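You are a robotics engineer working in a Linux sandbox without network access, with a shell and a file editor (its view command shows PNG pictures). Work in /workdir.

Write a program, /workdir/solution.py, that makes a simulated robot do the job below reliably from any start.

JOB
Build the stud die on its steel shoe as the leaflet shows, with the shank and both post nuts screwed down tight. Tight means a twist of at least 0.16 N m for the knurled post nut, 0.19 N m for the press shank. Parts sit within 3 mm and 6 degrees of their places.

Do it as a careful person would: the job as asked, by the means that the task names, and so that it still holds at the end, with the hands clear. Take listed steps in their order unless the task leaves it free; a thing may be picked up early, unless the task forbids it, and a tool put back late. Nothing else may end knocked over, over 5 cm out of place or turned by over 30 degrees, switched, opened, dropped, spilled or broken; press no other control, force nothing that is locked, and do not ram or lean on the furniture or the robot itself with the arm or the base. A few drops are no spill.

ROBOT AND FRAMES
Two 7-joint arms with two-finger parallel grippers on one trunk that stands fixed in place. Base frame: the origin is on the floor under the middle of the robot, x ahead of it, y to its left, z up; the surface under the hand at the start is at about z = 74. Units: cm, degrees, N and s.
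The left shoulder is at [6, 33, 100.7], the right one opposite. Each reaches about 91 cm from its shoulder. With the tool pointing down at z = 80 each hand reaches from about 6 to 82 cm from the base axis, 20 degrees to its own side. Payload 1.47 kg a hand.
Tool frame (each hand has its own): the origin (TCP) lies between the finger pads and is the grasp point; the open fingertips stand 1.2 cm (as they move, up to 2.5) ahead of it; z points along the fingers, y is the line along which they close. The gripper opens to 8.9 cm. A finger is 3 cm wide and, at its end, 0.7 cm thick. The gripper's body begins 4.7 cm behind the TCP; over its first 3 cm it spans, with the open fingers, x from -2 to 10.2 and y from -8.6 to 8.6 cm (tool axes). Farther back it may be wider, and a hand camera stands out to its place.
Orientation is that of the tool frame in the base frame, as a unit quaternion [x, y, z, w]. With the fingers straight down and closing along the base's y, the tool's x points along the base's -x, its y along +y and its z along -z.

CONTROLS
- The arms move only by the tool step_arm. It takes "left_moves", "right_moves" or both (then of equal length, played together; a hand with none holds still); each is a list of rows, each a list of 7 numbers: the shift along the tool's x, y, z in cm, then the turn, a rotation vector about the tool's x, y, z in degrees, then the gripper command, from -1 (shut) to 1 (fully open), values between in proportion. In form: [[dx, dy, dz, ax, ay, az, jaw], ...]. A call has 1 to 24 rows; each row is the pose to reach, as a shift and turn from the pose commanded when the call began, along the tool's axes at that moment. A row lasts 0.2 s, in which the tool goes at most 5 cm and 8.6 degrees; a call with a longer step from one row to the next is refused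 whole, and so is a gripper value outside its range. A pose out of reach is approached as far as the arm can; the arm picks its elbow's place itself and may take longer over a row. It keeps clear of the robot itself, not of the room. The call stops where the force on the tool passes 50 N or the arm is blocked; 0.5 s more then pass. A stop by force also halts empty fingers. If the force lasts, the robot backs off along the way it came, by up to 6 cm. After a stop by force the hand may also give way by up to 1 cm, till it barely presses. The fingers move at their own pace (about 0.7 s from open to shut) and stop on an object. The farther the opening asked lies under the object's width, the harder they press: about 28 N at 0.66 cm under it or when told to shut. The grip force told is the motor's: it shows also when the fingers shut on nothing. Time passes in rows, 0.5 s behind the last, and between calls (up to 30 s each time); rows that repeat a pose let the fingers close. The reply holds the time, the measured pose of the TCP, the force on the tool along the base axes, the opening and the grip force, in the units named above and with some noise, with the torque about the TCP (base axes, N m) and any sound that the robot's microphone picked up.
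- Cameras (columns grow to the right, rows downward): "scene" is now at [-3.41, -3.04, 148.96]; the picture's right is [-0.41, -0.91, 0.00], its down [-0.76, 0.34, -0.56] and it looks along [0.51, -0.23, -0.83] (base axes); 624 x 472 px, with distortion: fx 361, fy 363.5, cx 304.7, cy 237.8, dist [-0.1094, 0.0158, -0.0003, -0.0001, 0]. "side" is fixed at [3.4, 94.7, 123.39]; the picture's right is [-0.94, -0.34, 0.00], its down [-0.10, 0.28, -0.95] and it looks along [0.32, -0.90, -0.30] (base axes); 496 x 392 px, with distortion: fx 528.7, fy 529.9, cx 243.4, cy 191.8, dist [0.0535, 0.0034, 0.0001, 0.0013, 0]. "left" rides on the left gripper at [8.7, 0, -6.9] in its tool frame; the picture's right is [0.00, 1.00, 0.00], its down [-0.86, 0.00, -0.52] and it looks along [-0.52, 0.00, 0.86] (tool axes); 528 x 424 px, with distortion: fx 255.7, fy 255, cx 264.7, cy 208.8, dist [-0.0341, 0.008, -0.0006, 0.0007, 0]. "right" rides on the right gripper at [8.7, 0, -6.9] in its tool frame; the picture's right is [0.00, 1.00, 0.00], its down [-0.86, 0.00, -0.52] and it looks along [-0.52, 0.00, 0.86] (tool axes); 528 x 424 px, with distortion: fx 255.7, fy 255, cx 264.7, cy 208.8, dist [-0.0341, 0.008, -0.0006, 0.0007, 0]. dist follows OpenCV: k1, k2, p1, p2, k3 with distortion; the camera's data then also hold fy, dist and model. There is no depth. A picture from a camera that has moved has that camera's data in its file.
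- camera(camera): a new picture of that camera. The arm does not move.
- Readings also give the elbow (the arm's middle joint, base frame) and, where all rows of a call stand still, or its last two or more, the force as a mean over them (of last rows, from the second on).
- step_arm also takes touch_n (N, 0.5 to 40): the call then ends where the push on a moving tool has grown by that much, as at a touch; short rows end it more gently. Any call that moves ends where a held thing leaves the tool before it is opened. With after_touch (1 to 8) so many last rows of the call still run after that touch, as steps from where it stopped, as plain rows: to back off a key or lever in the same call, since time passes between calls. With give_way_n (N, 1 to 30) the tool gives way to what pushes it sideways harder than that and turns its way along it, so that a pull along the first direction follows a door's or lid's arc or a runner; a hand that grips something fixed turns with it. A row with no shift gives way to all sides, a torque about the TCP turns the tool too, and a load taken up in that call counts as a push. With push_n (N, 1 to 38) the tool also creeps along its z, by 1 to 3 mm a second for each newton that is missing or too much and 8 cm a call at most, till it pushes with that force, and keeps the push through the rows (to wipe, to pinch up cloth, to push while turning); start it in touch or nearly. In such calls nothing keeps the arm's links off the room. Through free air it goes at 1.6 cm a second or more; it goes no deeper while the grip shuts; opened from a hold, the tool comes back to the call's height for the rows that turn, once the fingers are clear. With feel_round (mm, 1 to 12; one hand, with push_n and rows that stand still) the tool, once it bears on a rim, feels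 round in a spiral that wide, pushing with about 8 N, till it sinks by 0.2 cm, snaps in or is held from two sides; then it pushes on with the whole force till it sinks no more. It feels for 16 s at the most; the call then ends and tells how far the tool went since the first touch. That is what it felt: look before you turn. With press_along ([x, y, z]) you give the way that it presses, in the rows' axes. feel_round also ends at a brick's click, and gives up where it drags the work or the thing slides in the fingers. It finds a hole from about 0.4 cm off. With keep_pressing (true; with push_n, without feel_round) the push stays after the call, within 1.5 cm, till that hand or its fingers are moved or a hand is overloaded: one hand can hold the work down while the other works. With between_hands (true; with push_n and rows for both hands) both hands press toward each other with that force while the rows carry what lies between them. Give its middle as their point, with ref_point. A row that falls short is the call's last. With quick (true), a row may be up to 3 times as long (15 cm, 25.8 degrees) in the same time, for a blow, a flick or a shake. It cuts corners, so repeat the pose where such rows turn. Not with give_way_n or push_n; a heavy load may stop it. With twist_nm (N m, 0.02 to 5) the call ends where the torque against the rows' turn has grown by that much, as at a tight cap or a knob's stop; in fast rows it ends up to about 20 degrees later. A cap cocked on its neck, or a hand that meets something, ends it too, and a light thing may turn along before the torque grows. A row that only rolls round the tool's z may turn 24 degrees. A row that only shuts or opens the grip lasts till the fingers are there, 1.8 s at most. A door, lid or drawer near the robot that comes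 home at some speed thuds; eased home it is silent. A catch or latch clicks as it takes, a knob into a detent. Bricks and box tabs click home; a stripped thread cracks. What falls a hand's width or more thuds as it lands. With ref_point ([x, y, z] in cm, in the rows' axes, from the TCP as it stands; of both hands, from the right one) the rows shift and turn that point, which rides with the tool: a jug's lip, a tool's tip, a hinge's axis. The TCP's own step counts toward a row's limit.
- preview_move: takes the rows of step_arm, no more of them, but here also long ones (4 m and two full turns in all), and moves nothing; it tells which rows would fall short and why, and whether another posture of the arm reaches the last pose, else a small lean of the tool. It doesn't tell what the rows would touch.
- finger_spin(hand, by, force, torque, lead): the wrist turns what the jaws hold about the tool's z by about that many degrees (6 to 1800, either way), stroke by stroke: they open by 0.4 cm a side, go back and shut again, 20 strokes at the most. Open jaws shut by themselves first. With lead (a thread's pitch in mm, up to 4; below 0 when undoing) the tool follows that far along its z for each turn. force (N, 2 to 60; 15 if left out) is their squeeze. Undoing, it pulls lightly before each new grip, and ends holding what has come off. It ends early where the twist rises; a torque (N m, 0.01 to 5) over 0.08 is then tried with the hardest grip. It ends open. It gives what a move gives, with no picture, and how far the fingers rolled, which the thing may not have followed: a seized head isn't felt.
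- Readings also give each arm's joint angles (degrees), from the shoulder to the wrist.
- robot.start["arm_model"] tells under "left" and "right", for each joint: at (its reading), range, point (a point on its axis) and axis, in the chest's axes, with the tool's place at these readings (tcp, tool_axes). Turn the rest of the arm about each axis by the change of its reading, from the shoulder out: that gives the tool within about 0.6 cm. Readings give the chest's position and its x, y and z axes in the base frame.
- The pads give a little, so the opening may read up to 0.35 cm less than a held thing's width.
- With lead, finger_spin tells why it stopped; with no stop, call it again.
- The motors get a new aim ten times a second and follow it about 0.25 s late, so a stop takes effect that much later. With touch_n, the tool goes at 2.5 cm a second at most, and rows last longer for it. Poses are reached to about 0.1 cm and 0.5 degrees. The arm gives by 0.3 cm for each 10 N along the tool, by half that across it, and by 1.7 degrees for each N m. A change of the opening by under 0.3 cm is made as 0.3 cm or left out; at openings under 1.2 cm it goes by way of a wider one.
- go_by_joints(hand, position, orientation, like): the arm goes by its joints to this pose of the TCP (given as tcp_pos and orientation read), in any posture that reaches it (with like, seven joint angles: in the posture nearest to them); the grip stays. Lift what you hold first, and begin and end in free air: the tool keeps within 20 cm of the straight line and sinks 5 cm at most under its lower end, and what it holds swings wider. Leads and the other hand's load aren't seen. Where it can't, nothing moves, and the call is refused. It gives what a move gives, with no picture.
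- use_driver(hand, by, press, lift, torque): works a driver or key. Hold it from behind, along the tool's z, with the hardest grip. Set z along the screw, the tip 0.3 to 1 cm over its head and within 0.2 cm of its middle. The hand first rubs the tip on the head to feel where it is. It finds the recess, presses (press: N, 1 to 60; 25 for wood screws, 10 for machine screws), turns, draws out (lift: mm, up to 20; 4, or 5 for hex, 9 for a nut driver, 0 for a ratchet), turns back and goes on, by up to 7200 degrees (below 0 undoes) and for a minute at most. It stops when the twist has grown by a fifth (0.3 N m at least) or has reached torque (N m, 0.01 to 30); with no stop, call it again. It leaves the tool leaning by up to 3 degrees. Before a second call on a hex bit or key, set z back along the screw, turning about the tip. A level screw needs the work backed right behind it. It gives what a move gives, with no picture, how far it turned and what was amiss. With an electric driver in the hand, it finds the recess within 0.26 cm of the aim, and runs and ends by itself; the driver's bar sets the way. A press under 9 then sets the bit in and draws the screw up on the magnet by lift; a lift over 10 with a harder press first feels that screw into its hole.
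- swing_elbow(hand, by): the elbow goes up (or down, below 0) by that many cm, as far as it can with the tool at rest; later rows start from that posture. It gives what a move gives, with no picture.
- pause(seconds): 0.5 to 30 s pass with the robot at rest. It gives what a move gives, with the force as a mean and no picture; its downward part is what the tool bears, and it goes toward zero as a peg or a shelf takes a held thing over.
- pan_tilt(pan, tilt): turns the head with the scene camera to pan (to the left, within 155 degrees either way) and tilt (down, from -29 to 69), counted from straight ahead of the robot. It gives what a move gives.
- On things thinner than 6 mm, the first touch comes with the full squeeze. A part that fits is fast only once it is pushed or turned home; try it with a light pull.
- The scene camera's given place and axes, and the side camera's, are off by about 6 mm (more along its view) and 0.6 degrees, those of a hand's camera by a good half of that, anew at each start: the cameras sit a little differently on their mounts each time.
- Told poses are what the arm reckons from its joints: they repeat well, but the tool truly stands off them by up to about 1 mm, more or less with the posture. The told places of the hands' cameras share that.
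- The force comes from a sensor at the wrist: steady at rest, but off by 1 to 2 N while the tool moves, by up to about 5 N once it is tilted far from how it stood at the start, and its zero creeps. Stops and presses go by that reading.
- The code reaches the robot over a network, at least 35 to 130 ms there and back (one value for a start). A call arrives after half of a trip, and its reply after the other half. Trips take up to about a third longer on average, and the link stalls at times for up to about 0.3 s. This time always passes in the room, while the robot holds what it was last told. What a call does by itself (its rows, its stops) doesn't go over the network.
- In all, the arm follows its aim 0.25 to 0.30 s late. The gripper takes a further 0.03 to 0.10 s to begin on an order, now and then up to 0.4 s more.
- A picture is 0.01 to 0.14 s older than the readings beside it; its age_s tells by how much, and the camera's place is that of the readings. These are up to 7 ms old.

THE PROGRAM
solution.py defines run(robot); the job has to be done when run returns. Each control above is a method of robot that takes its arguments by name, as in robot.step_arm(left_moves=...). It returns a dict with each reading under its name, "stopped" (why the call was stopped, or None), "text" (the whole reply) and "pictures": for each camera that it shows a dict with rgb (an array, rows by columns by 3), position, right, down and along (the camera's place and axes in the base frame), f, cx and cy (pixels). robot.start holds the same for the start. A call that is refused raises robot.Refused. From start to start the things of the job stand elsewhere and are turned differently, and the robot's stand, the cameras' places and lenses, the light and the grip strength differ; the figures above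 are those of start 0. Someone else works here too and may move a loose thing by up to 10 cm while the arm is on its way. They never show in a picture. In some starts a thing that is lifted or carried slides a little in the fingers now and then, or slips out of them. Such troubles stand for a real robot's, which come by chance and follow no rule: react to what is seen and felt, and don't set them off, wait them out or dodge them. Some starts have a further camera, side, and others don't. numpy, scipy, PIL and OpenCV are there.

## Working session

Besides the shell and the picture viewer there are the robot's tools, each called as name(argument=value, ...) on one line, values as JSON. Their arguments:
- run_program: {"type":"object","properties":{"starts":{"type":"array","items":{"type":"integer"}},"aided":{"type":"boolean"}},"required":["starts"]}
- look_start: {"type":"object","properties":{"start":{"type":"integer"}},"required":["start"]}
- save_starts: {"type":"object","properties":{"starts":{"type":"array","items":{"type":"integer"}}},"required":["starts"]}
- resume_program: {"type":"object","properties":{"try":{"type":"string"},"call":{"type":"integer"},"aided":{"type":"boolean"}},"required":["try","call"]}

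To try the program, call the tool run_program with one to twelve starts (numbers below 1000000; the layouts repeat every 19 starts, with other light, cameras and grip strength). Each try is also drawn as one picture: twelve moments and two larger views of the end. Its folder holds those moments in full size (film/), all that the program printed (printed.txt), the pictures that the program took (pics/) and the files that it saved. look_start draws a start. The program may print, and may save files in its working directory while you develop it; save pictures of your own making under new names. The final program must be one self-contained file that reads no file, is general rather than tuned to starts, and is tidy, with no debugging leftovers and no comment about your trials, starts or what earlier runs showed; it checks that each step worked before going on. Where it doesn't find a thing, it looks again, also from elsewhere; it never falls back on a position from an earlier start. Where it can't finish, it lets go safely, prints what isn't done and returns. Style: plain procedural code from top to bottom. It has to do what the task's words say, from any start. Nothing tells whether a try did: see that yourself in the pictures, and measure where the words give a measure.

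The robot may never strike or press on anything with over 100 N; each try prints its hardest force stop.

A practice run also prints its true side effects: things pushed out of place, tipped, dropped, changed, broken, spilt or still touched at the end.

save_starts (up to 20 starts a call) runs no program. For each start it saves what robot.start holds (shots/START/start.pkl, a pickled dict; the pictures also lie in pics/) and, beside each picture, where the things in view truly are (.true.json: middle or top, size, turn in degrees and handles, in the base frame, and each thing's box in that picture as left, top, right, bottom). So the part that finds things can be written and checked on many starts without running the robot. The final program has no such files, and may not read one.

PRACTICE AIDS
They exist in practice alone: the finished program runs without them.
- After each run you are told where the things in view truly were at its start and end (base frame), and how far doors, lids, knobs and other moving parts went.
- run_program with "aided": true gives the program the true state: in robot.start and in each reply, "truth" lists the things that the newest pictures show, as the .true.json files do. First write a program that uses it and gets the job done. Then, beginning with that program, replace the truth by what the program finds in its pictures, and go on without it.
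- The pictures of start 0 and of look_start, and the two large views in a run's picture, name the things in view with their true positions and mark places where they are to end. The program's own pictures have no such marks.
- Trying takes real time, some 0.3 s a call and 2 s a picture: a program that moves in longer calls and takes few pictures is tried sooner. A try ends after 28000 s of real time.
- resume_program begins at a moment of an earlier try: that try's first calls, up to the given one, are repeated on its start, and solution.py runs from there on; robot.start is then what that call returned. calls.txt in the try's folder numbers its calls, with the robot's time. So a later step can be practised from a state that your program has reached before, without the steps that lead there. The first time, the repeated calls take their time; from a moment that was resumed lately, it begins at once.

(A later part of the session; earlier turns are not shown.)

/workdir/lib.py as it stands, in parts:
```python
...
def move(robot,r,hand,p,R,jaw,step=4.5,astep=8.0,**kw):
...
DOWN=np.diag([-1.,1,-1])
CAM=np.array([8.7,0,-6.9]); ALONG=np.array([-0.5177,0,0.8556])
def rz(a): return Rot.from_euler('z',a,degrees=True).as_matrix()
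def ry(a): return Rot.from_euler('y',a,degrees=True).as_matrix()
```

run_program(starts=[0])

```text
start 0: the program ran to its end; ended at 14 s after 15 calls; force stops 0; side effects: none; picture: runs/002_start0/film.png
truly, at the start (base frame, cm): bronze pilot middle [36.5, -0.9, 75.6], turned 69.0 degrees; nest pin middle [52.0, 7.0, 76.0], turned -90.0 degrees; nest pin middle [52.0, 3.0, 76.0], turned -90.0 degrees; nest pin middle [52.0, -1.0, 76.0], turned -90.0 degrees; nest pin middle [52.0, -5.0, 76.0], turned -90.0 degrees; punch plate middle [35.9, -27.3, 76.1], turned -80.0 degrees; keeper plate middle [37.9, -61.1, 74.5], turned -116.0 degrees; anvil middle [34.2, -7.3, 75.3], turned 154.0 degrees; stop collar middle [60.8, -22.7, 75.3], turned -19.0 degrees; die spring middle [53.3, -50.2, 76.2], turned -16.0 degrees; punch middle [56.0, 7.0, 76.7], turned -90.0 degrees; headed dowel middle [56.0, -1.0, 76.4], turned -90.0 degrees; anvil middle [40.4, 15.2, 75.3], turned 163.0 degrees; stop collar middle [36.4, 9.3, 75.3], turned -175.0 degrees; die spring middle [59.8, -28.4, 76.2], turned -134.0 degrees; punch middle [56.0, 3.0, 76.7], turned -90.0 degrees
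truly, at the end (base frame, cm): bronze pilot middle [36.5, -0.9, 75.6], turned 69.0 degrees; nest pin middle [52.0, 7.0, 76.0], turned -90.0 degrees; nest pin middle [52.0, 3.0, 76.0], turned -90.0 degrees; nest pin middle [52.0, -1.0, 76.0], turned -90.0 degrees; nest pin middle [52.0, -5.0, 76.0], turned -90.0 degrees; punch plate middle [35.9, -27.3, 76.1], turned -80.0 degrees; keeper plate middle [37.9, -61.1, 74.5], turned -116.0 degrees; anvil middle [34.2, -7.3, 75.3], turned 154.0 degrees; stop collar middle [60.8, -22.7, 75.3], turned -19.0 degrees; die spring middle [53.3, -50.2, 76.2], turned -16.0 degrees; punch middle [56.0, 7.0, 76.7], turned -90.0 degrees; headed dowel middle [56.0, -1.0, 76.4], turned -90.0 degrees; anvil middle [40.4, 15.2, 75.3], turned 163.0 degrees; stop collar middle [36.4, 9.3, 75.3], turned -175.0 degrees; die spring middle [59.8, -28.4, 76.2], turned -134.0 degrees; punch middle [56.0, 3.0, 76.7], turned -90.0 degrees
[-0.12312545 -0.99239111  0.        ] [ 0.49619556 -0.06156272  0.866     ] [-0.85941071  0.10662664  0.5       ]
[ 0.86099231 -0.10682287 -0.49733868]
time: 1.7
left_tcp_pos: [37.44, 11.51, 108.91]
left_orientation: [-0.001, 1.0, 0.0, 0.0]
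left_ft_force: [-0.1, 0.1, 0.0]
left_wrist_torque: [-0.01, 0.0, 0.0]
left_grip_width: 8.88
left_grip_force: 0.1
left_joint angles: [52.2, -19.5, -14.6, 115.8, -4.9, 83.1, -140.9]
left_elbow: [4.0, 37.79, 129.99]
right_tcp_pos: [58.97, -23.98, 100.02]
right_orientation: [0.06, 0.967, -0.015, 0.247]
right_ft_force: [-0.4, -0.3, 0.2]
right_wrist_torque: [0.05, -0.04, 0.02]
right_grip_width: 8.88
right_grip_force: 0.0
right_joint angles: [83.2, -13.3, -68.4, 125.7, -37.5, 36.9, -134.5]
right_elbow: [10.31, -38.4, 129.71]
right joints allow a turn about the tool's z of: [320.0, -50.0]
chest position: [-0.0, 0.01, 100.7]
chest axes: [[1.0, 0.0, 0.0], [0.0, 1.0, 0.0], [0.0, 0.0, 1.0]]
head pan, tilt: [-24.1, 56.0]
taken
dict_keys(['stopped', 'text', 'taken', 'pictures'])
None [73.92, -11.75, 102.94] []
None [72.08, -25.65, 102.73] []
None [70.33, -39.32, 102.91] []
None [69.44, -11.5, 96.05] []
None [67.69, -25.06, 96.16] []
None [66.05, -39.02, 96.14] []
```

```bash
cd /workdir; ls runs/002_start0 runs/002_start0/*; cat runs/002_start0/calls.txt
```

```text
runs/002_start0/calls.txt
runs/002_start0/film.png
runs/002_start0/printed.txt
runs/002_start0/solution.py

runs/002_start0:
calls.txt
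film
film.png
pics
printed.txt
solution.py

runs/002_start0/film:
00_0s.png
01_0s.png
02_5s.png
03_5s.png
04_5s.png
05_10s.png
06_10s.png
07_14s.png
08_14s.png
09_14s.png
10_14s.png
11_14s.png

runs/002_start0/pics:
000_left.json
000_left.png
000_right.json
000_right.png
000_scene.json
000_scene.png
000_side.json
000_side.png
002_right.json
002_right.png
004_right.json
004_right.png
007_right.json
007_right.png
009_right.json
009_right.png
012_right.json
012_right.png
014_right.json
014_right.png
016_right.json
016_right.png
017_scene.json
017_scene.png
1 1.7 s step_arm
2 1.8 s camera
3 3.5 s step_arm
4 3.6 s camera
5 5.2 s step_arm
6 5.3 s camera
7 7.5 s step_arm
8 7.5 s camera
9 10.3 s step_arm
10 10.4 s camera
11 11.9 s step_arm
12 11.9 s camera
13 13.4 s step_arm
14 13.5 s camera
15 13.5 s camera
```

View /workdir/runs/002_start0/film.png

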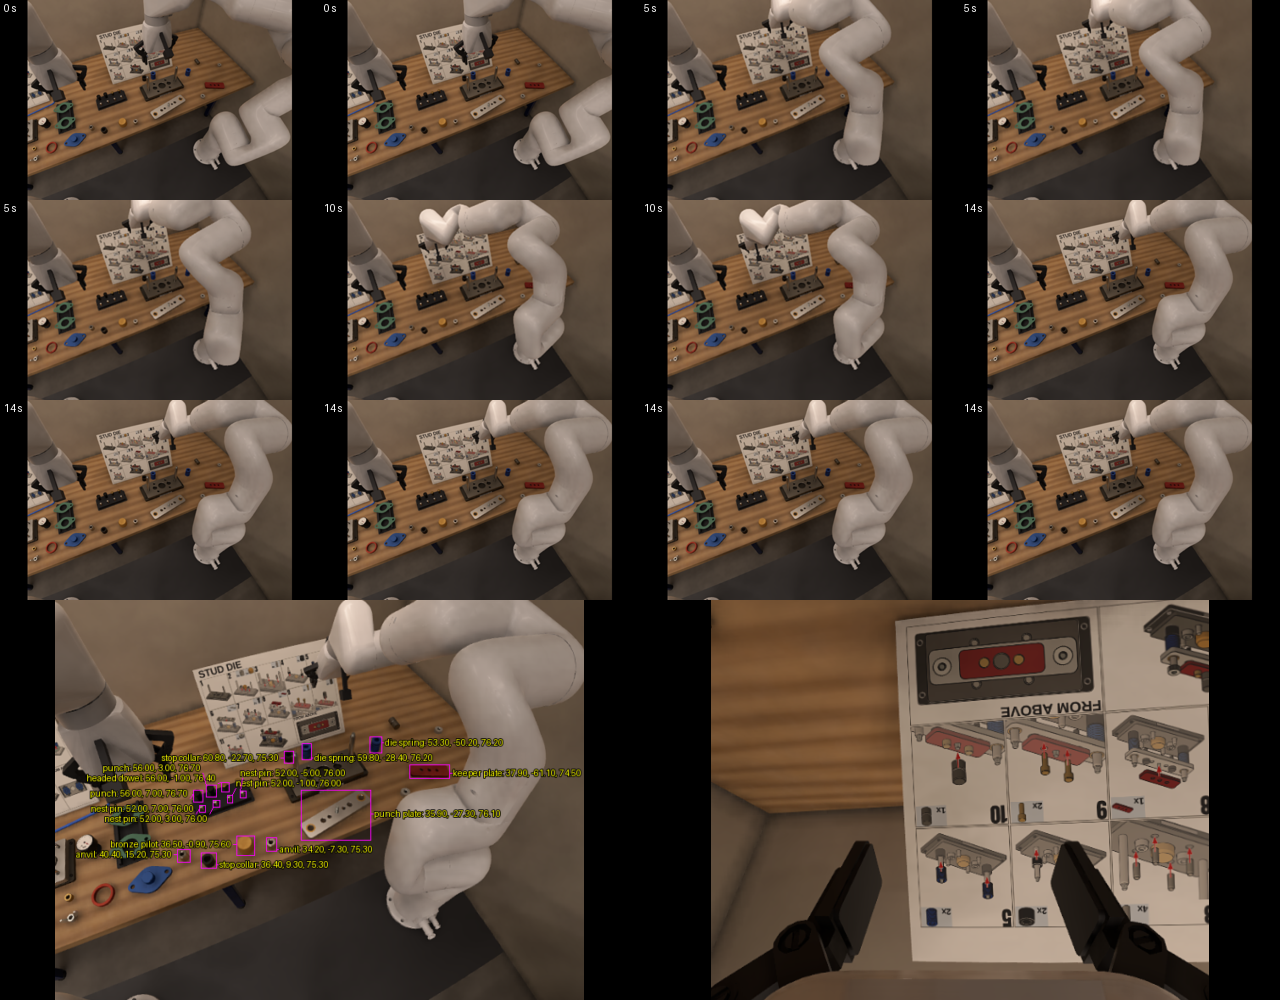

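```bash
cd /workdir; python3 - <<'E'
import cv2,numpy as np
R='runs/002_start0/pics/'
f=lambda n:cv2.resize(cv2.imread(R+n+'_right.png')[::-1,::-1][90:],None,fx=2,fy=2,interpolation=cv2.INTER_LANCZOS4)
cv2.imwrite('tmp/a.png',np.vstack([np.hstack([f('004'),f('007')[:,:900]]),np.hstack([f('012'),f('014')[:,:900]])]))
E
```

```text
(no output)
```

View /workdir/tmp/a.png

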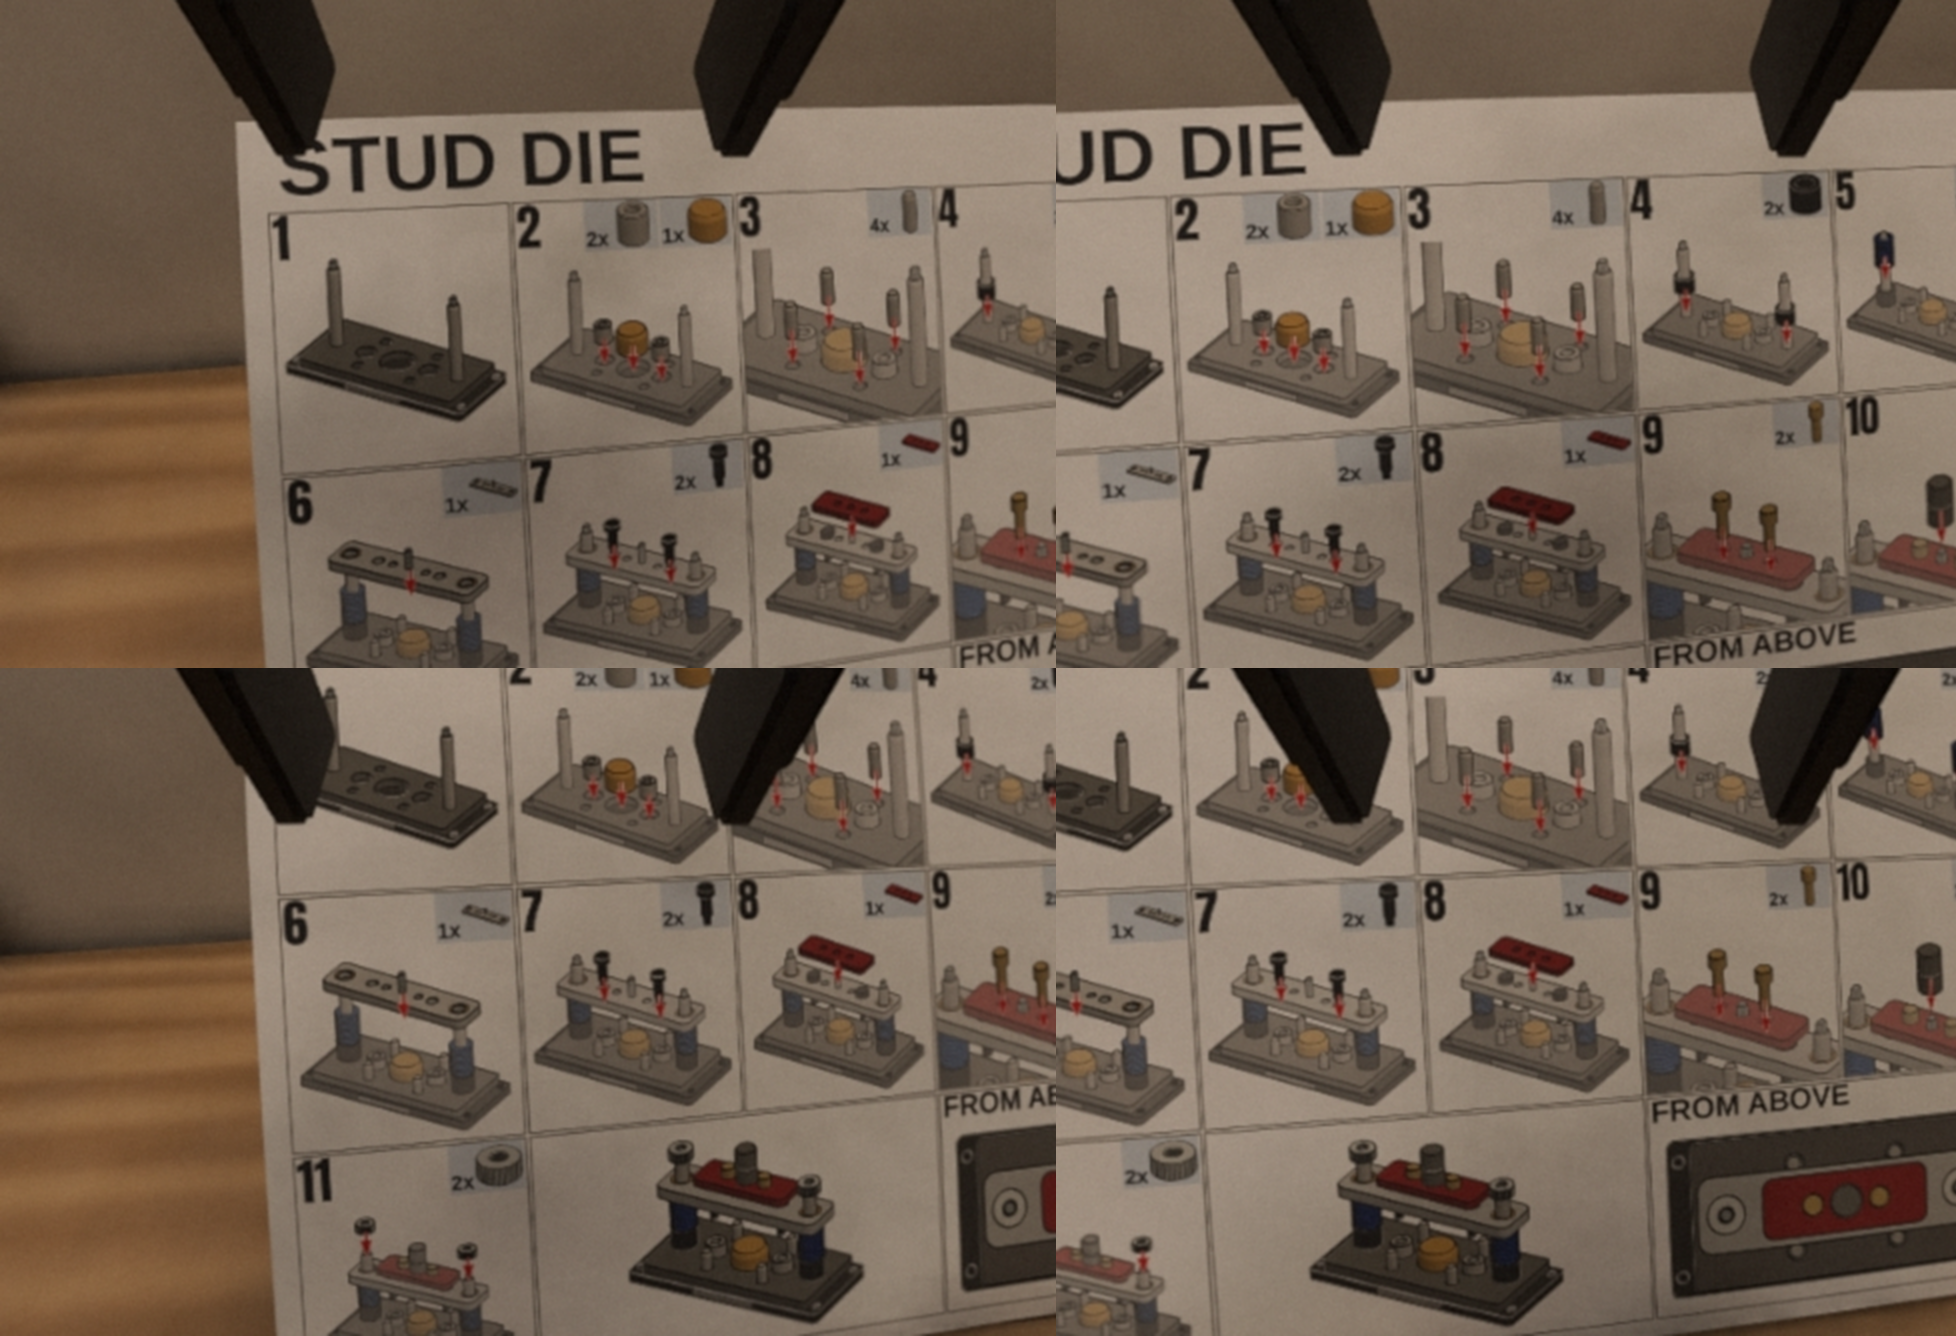

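```bash
cd /workdir; python3 - <<'E'
import json,glob,numpy as np,pickle
for s in range(19):
    T={}
    for f in glob.glob(f'shots/{s}/pics/*.true.json'):
        for t in json.load(open(f))['things']:
            T[(t['name'],tuple(t['centre']))]=t
    d=pickle.load(open(f'shots/{s}/start.pkl','rb'))
    far=[f"{k[0][:6]}({k[1][0]:.0f},{k[1][1]:.0f}):{np.hypot(k[1][0]-6,k[1][1]+33):.0f}" for k in sorted(T) if np.hypot(k[1][0]-6,k[1][1]+33)>68]
    pp=[T[k] for k in T if k[0]=='punch plate'][0]
    pins=sorted([k[1] for k in T if k[0]=='nest pin'],key=lambda c:c[1]); py=[T[k]['yaw'] for k in T if k[0]=='nest pin'][0]
    print(s,'plate',pp['centre'][:2],pp['yaw'],'pin0',pins[0],py,'tbl',pp['foot_top_z'][0],' '.join(far),[ (c,p['rgb'].shape[:2],p['f']) for c,p in d['pictures'].items() if c in('right','scene')], 'side' in d['pictures'], d['right_tcp_pos'])
E
cat > solution.py <<'E'
import sys; sys.path.insert(0,'/workdir')
from lib import *
def run(robot):
    r=robot.start
    def look(c,dist,yaw,pitch,jaw=1):
        nonlocal r
        R=rz(yaw)@ry(pitch)@DOWN
        cam=np.array(c)-R@ALONG*dist
        p=cam-R@CAM
        r=move(robot,r,'right',p,R,jaw); print(r['stopped'],r['right_tcp_pos'],p.round(1))
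        robot.camera(camera='right')
    r=move(robot,r,'left',[35,35,110],DOWN,1)
    look([49,-31,76],30,0,20)
    look([49,-31,76],28,0,0)
    look([38,-27,76],20,0,10)
    look([38,-27,75],17,0,-10)
    look([37,-4,75],15,0,10)
    look([40,12,75],16,30,0)
    look([55,1,77],17,0,0)
    look([55,1,77],17,20,-15)
    look([45,-10,85],25,20,0)
    look([45,-45,85],25,0,0)
    look([38,-56,74],17,0,10)
    look([63,-64.5,75],15,0,0)
    look([63,-64.5,75],15,-70,0)
    look([53,-50,76],16,-30,0)
E
```

```text
0 plate [35.9, -27.3] -80.0 pin0 (52.0, -5.0, 76.0) -90.0 tbl 74.0  [('scene', (472, 624), 361.0), ('right', (424, 528), 255.7)] True [40.54, -22.3, 108.15]
1 plate [35.4, -20.5] -85.0 pin0 (52.0, 5.0, 76.0) -90.0 tbl 74.0 bronze(63,15):75 punch(56,17):71 [('scene', (472, 624), 343.8), ('right', (424, 528), 255.7)] True [34.07, -19.25, 111.78]
2 plate [42.2, -37.2] -83.0 pin0 (57.0, -5.0, 76.0) -90.0 tbl 74.0 anvil(65,13):75 punch(61,7):68 [('scene', (472, 624), 349.2), ('right', (424, 528), 255.7)] True [41.63, -20.31, 104.72]
3 plate [41.4, -10.6] -78.0 pin0 (57.0, 5.0, 76.0) -90.0 tbl 74.0 anvil(68,22):83 anvil(75,5):79 headed(61,9):69 nest p(57,13):69 nest p(57,17):71 punch(61,13):72 punch(61,17):74 stop c(74,12):81 [('scene', (472, 624), 303.7), ('right', (424, 528), 255.7)] True [37.56, -11.18, 108.47]
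4 plate [31.4, -15.2] -83.0 pin0 (47.0, 10.0, 76.0) -90.0 tbl 74.0 nest p(47,22):69 punch(51,18):68 punch(51,22):71 stop c(42,29):72 [('scene', (472, 624), 324.8), ('right', (424, 528), 255.7)] True [38.07, -9.29, 109.97]
5 plate [43.7, -19.8] -91.0 pin0 (57.0, 10.0, 76.0) -90.0 tbl 74.0 headed(61,14):72 nest p(57,14):69 nest p(57,18):72 nest p(57,22):75 punch(61,18):75 punch(61,22):78 stop c(80,16):89 [('scene', (472, 624), 367.4), ('right', (424, 528), 255.7)] True [43.17, -16.68, 106.24]
6 plate [43.4, -21.9] -95.0 pin0 (57.0, 0.0, 76.0) -90.0 tbl 74.0 anvil(71,-11):68 nest p(57,12):68 punch(61,8):69 punch(61,12):71 [('scene', (472, 624), 335.0), ('right', (424, 528), 255.7)] True [43.84, -24.11, 104.36]
7 plate [34.9, -7.8] -86.0 pin0 (52.0, 15.0, 76.0) -90.0 tbl 74.0 headed(56,19):72 nest p(52,19):69 nest p(52,23):72 nest p(52,27):76 punch(56,23):75 punch(56,27):78 stop c(35,35):74 stop c(69,20):82 [('scene', (472, 624), 369.8), ('right', (424, 528), 255.7)] True [45.71, -7.02, 104.83]
8 plate [34.2, -37.6] -82.0 pin0 (47.0, -5.0, 76.0) -90.0 tbl 74.0  [('scene', (472, 624), 326.9), ('right', (424, 528), 255.7)] True [38.81, -25.23, 105.36]
9 plate [53.3, -12.4] -104.0 pin0 (67.0, 15.0, 76.0) -90.0 tbl 74.0 anvil(63,8):70 anvil(80,12):86 bronze(57,21):74 die sp(86,-48):82 headed(71,19):83 nest p(67,15):78 nest p(67,19):80 nest p(67,23):83 nest p(67,27):86 punch(71,23):86 punch(71,27):88 stop c(69,5):74 [('scene', (472, 624), 305.9), ('right', (424, 528), 255.7)] True [38.55, -7.03, 108.29]
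10 plate [37.0, -25.7] -87.0 pin0 (52.0, 0.0, 76.0) -90.0 tbl 74.0 bronze(61,22):78 [('scene', (472, 624), 311.0), ('right', (424, 528), 255.7)] True [42.13, -19.2, 106.81]
11 plate [28.2, 0.3] -98.0 pin0 (42.0, 20.0, 76.0) -90.0 tbl 74.0 anvil(54,16):69 headed(46,24):70 nest p(42,28):71 nest p(42,32):74 punch(46,28):73 punch(46,32):76 [('scene', (472, 624), 315.7), ('right', (424, 528), 255.7)] True [38.9, -4.7, 104.82]
12 plate [43.9, -22.7] -89.0 pin0 (57.0, 0.0, 76.0) -90.0 tbl 74.0 nest p(57,12):68 punch(61,8):69 punch(61,12):71 [('scene', (472, 624), 362.0), ('right', (424, 528), 255.7)] True [31.99, -22.59, 114.56]
13 plate [36.6, -27.1] -94.0 pin0 (52.0, 0.0, 76.0) -90.0 tbl 74.0  [('scene', (472, 624), 376.9), ('right', (424, 528), 255.7)] True [38.71, -25.27, 109.16]
14 plate [29.8, -21.8] -102.0 pin0 (42.0, 0.0, 76.0) -90.0 tbl 74.0  [('scene', (472, 624), 301.8), ('right', (424, 528), 255.7)] True [42.09, -28.12, 109.55]
15 plate [36.5, -10.6] -86.0 pin0 (52.0, 10.0, 76.0) -90.0 tbl 74.0 anvil(63,16):76 bronze(71,17):82 headed(56,14):69 nest p(52,18):69 nest p(52,22):72 punch(56,18):71 punch(56,22):74 [('scene', (472, 624), 374.8), ('right', (424, 528), 255.7)] True [37.01, -12.83, 111.4]
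16 plate [38.8, -14.3] -91.0 pin0 (52.0, 15.0, 76.0) -90.0 tbl 74.0 bronze(73,16):83 headed(56,19):72 nest p(52,19):69 nest p(52,23):72 nest p(52,27):76 punch(56,23):75 punch(56,27):78 [('scene', (472, 624), 367.4), ('right', (424, 528), 255.7)] True [37.45, -11.54, 107.31]
17 plate [46.4, -15.9] -85.0 pin0 (62.0, 15.0, 76.0) -90.0 tbl 74.0 anvil(50,35):81 anvil(60,33):86 headed(66,19):79 nest p(62,15):74 nest p(62,19):76 nest p(62,23):79 nest p(62,27):82 punch(66,23):82 punch(66,27):85 stop c(49,24):72 stop c(78,13):85 [('scene', (472, 624), 295.4), ('right', (424, 528), 255.7)] True [48.7, -12.39, 104.37]
18 plate [38.0, -18.3] -92.0 pin0 (52.0, 5.0, 76.0) -90.0 tbl 74.0 keeper(74,-43):68 punch(56,17):71 [('scene', (472, 624), 326.2), ('right', (424, 528), 255.7)] True [42.47, -18.45, 105.71]
```

run_program(starts=[0])

```text
start 0: the program ran to its end; ended at 30 s after 29 calls; force stops 0; side effects: none; picture: runs/003_start0/film.png
truly, at the start (base frame, cm): bronze pilot middle [36.5, -0.9, 75.6], turned 69.0 degrees; nest pin middle [52.0, 7.0, 76.0], turned -90.0 degrees; nest pin middle [52.0, 3.0, 76.0], turned -90.0 degrees; nest pin middle [52.0, -1.0, 76.0], turned -90.0 degrees; nest pin middle [52.0, -5.0, 76.0], turned -90.0 degrees; punch plate middle [35.9, -27.3, 76.1], turned -80.0 degrees; keeper plate middle [37.9, -61.1, 74.5], turned -116.0 degrees; anvil middle [34.2, -7.3, 75.3], turned 154.0 degrees; stop collar middle [60.8, -22.7, 75.3], turned -19.0 degrees; die spring middle [53.3, -50.2, 76.2], turned -16.0 degrees; punch middle [56.0, 7.0, 76.7], turned -90.0 degrees; headed dowel middle [56.0, -1.0, 76.4], turned -90.0 degrees; anvil middle [40.4, 15.2, 75.3], turned 163.0 degrees; stop collar middle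 [36.4, 9.3, 75.3], turned -175.0 degrees; die spring middle [59.8, -28.4, 76.2], turned -134.0 degrees; punch middle [56.0, 3.0, 76.7], turned -90.0 degrees
truly, at the end (base frame, cm): bronze pilot middle [36.5, -0.9, 75.6], turned 69.0 degrees; nest pin middle [52.0, 7.0, 76.0], turned -90.0 degrees; nest pin middle [52.0, 3.0, 76.0], turned -90.0 degrees; nest pin middle [52.0, -1.0, 76.0], turned -90.0 degrees; nest pin middle [52.0, -5.0, 76.0], turned -90.0 degrees; punch plate middle [35.9, -27.3, 76.1], turned -80.0 degrees; keeper plate middle [37.9, -61.1, 74.5], turned -116.0 degrees; anvil middle [34.2, -7.3, 75.3], turned 154.0 degrees; stop collar middle [60.8, -22.7, 75.3], turned -19.0 degrees; die spring middle [53.3, -50.2, 76.2], turned -16.0 degrees; punch middle [56.0, 7.0, 76.7], turned -90.0 degrees; headed dowel middle [56.0, -1.0, 76.4], turned -90.0 degrees; anvil middle [40.4, 15.2, 75.3], turned 163.0 degrees; stop collar middle [36.4, 9.3, 75.3], turned -175.0 degrees; die spring middle [59.8, -28.4, 76.2], turned -134.0 degrees; punch middle [56.0, 3.0, 76.7], turned -90.0 degrees
None [49.04, -31.05, 95.94] [ 49. -31.  96.]
None [43.15, -30.97, 93.09] [ 43.2 -31.   93.1]
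None [38.1, -26.99, 86.41] [ 38.1 -27.   86.3]
None [36.61, -26.99, 82.5] [ 36.6 -27.   82.5]
None [38.85, -4.12, 80.69] [39.  -4.  80.7]
None [40.45, 12.21, 81.71] [40.4 12.2 81.8]
None [54.8, 1.22, 84.65] [54.9  1.  84.6]
None [53.07, 0.22, 84.42] [53.   0.3 84.4]
None [40.94, -11.39, 99.44] [ 41.  -11.5  99.5]
None [40.65, -45.02, 99.68] [ 40.8 -45.   99.5]
None [39.29, -55.98, 81.45] [ 39.2 -56.   81.5]
None [61.75, -63.75, 81.15] [ 63.9 -64.5  80.9]
None [63.32, -65.39, 80.91] [ 63.3 -65.4  80.9]
None [53.32, -50.22, 82.73] [ 53.4 -50.2  82.8]
```

```bash
cd /workdir; ls runs/003_start0/pics/*right.png | tr '\n' ' '; python3 - <<'E'
import cv2,numpy as np,glob
F=sorted(glob.glob('runs/003_start0/pics/*right.png'))[1:]
def f(n):
    i=cv2.imread(n)[:330].astype(np.float32)/255
    i=(np.clip(i*1.3,0,1)**0.75*255).astype(np.uint8)
    return cv2.resize(i,None,fx=1.8,fy=1.8,interpolation=cv2.INTER_LANCZOS4)
for k in range(3):
    ims=[f(n) for n in F[4*k:4*k+4]]
    cv2.imwrite(f'tmp/b{k}.png',np.vstack([np.hstack(ims[:2]),np.hstack(ims[2:])]))
cv2.imwrite('tmp/b3.png',np.hstack([f(n) for n in F[12:14]]))
E
```

```text
runs/003_start0/pics/000_right.png runs/003_start0/pics/003_right.png runs/003_start0/pics/006_right.png runs/003_start0/pics/008_right.png runs/003_start0/pics/010_right.png runs/003_start0/pics/013_right.png runs/003_start0/pics/015_right.png runs/003_start0/pics/017_right.png runs/003_start0/pics/020_right.png runs/003_start0/pics/022_right.png runs/003_start0/pics/024_right.png runs/003_start0/pics/027_right.png runs/003_start0/pics/029_right.png runs/003_start0/pics/032_right.png runs/003_start0/pics/034_right.png 
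```

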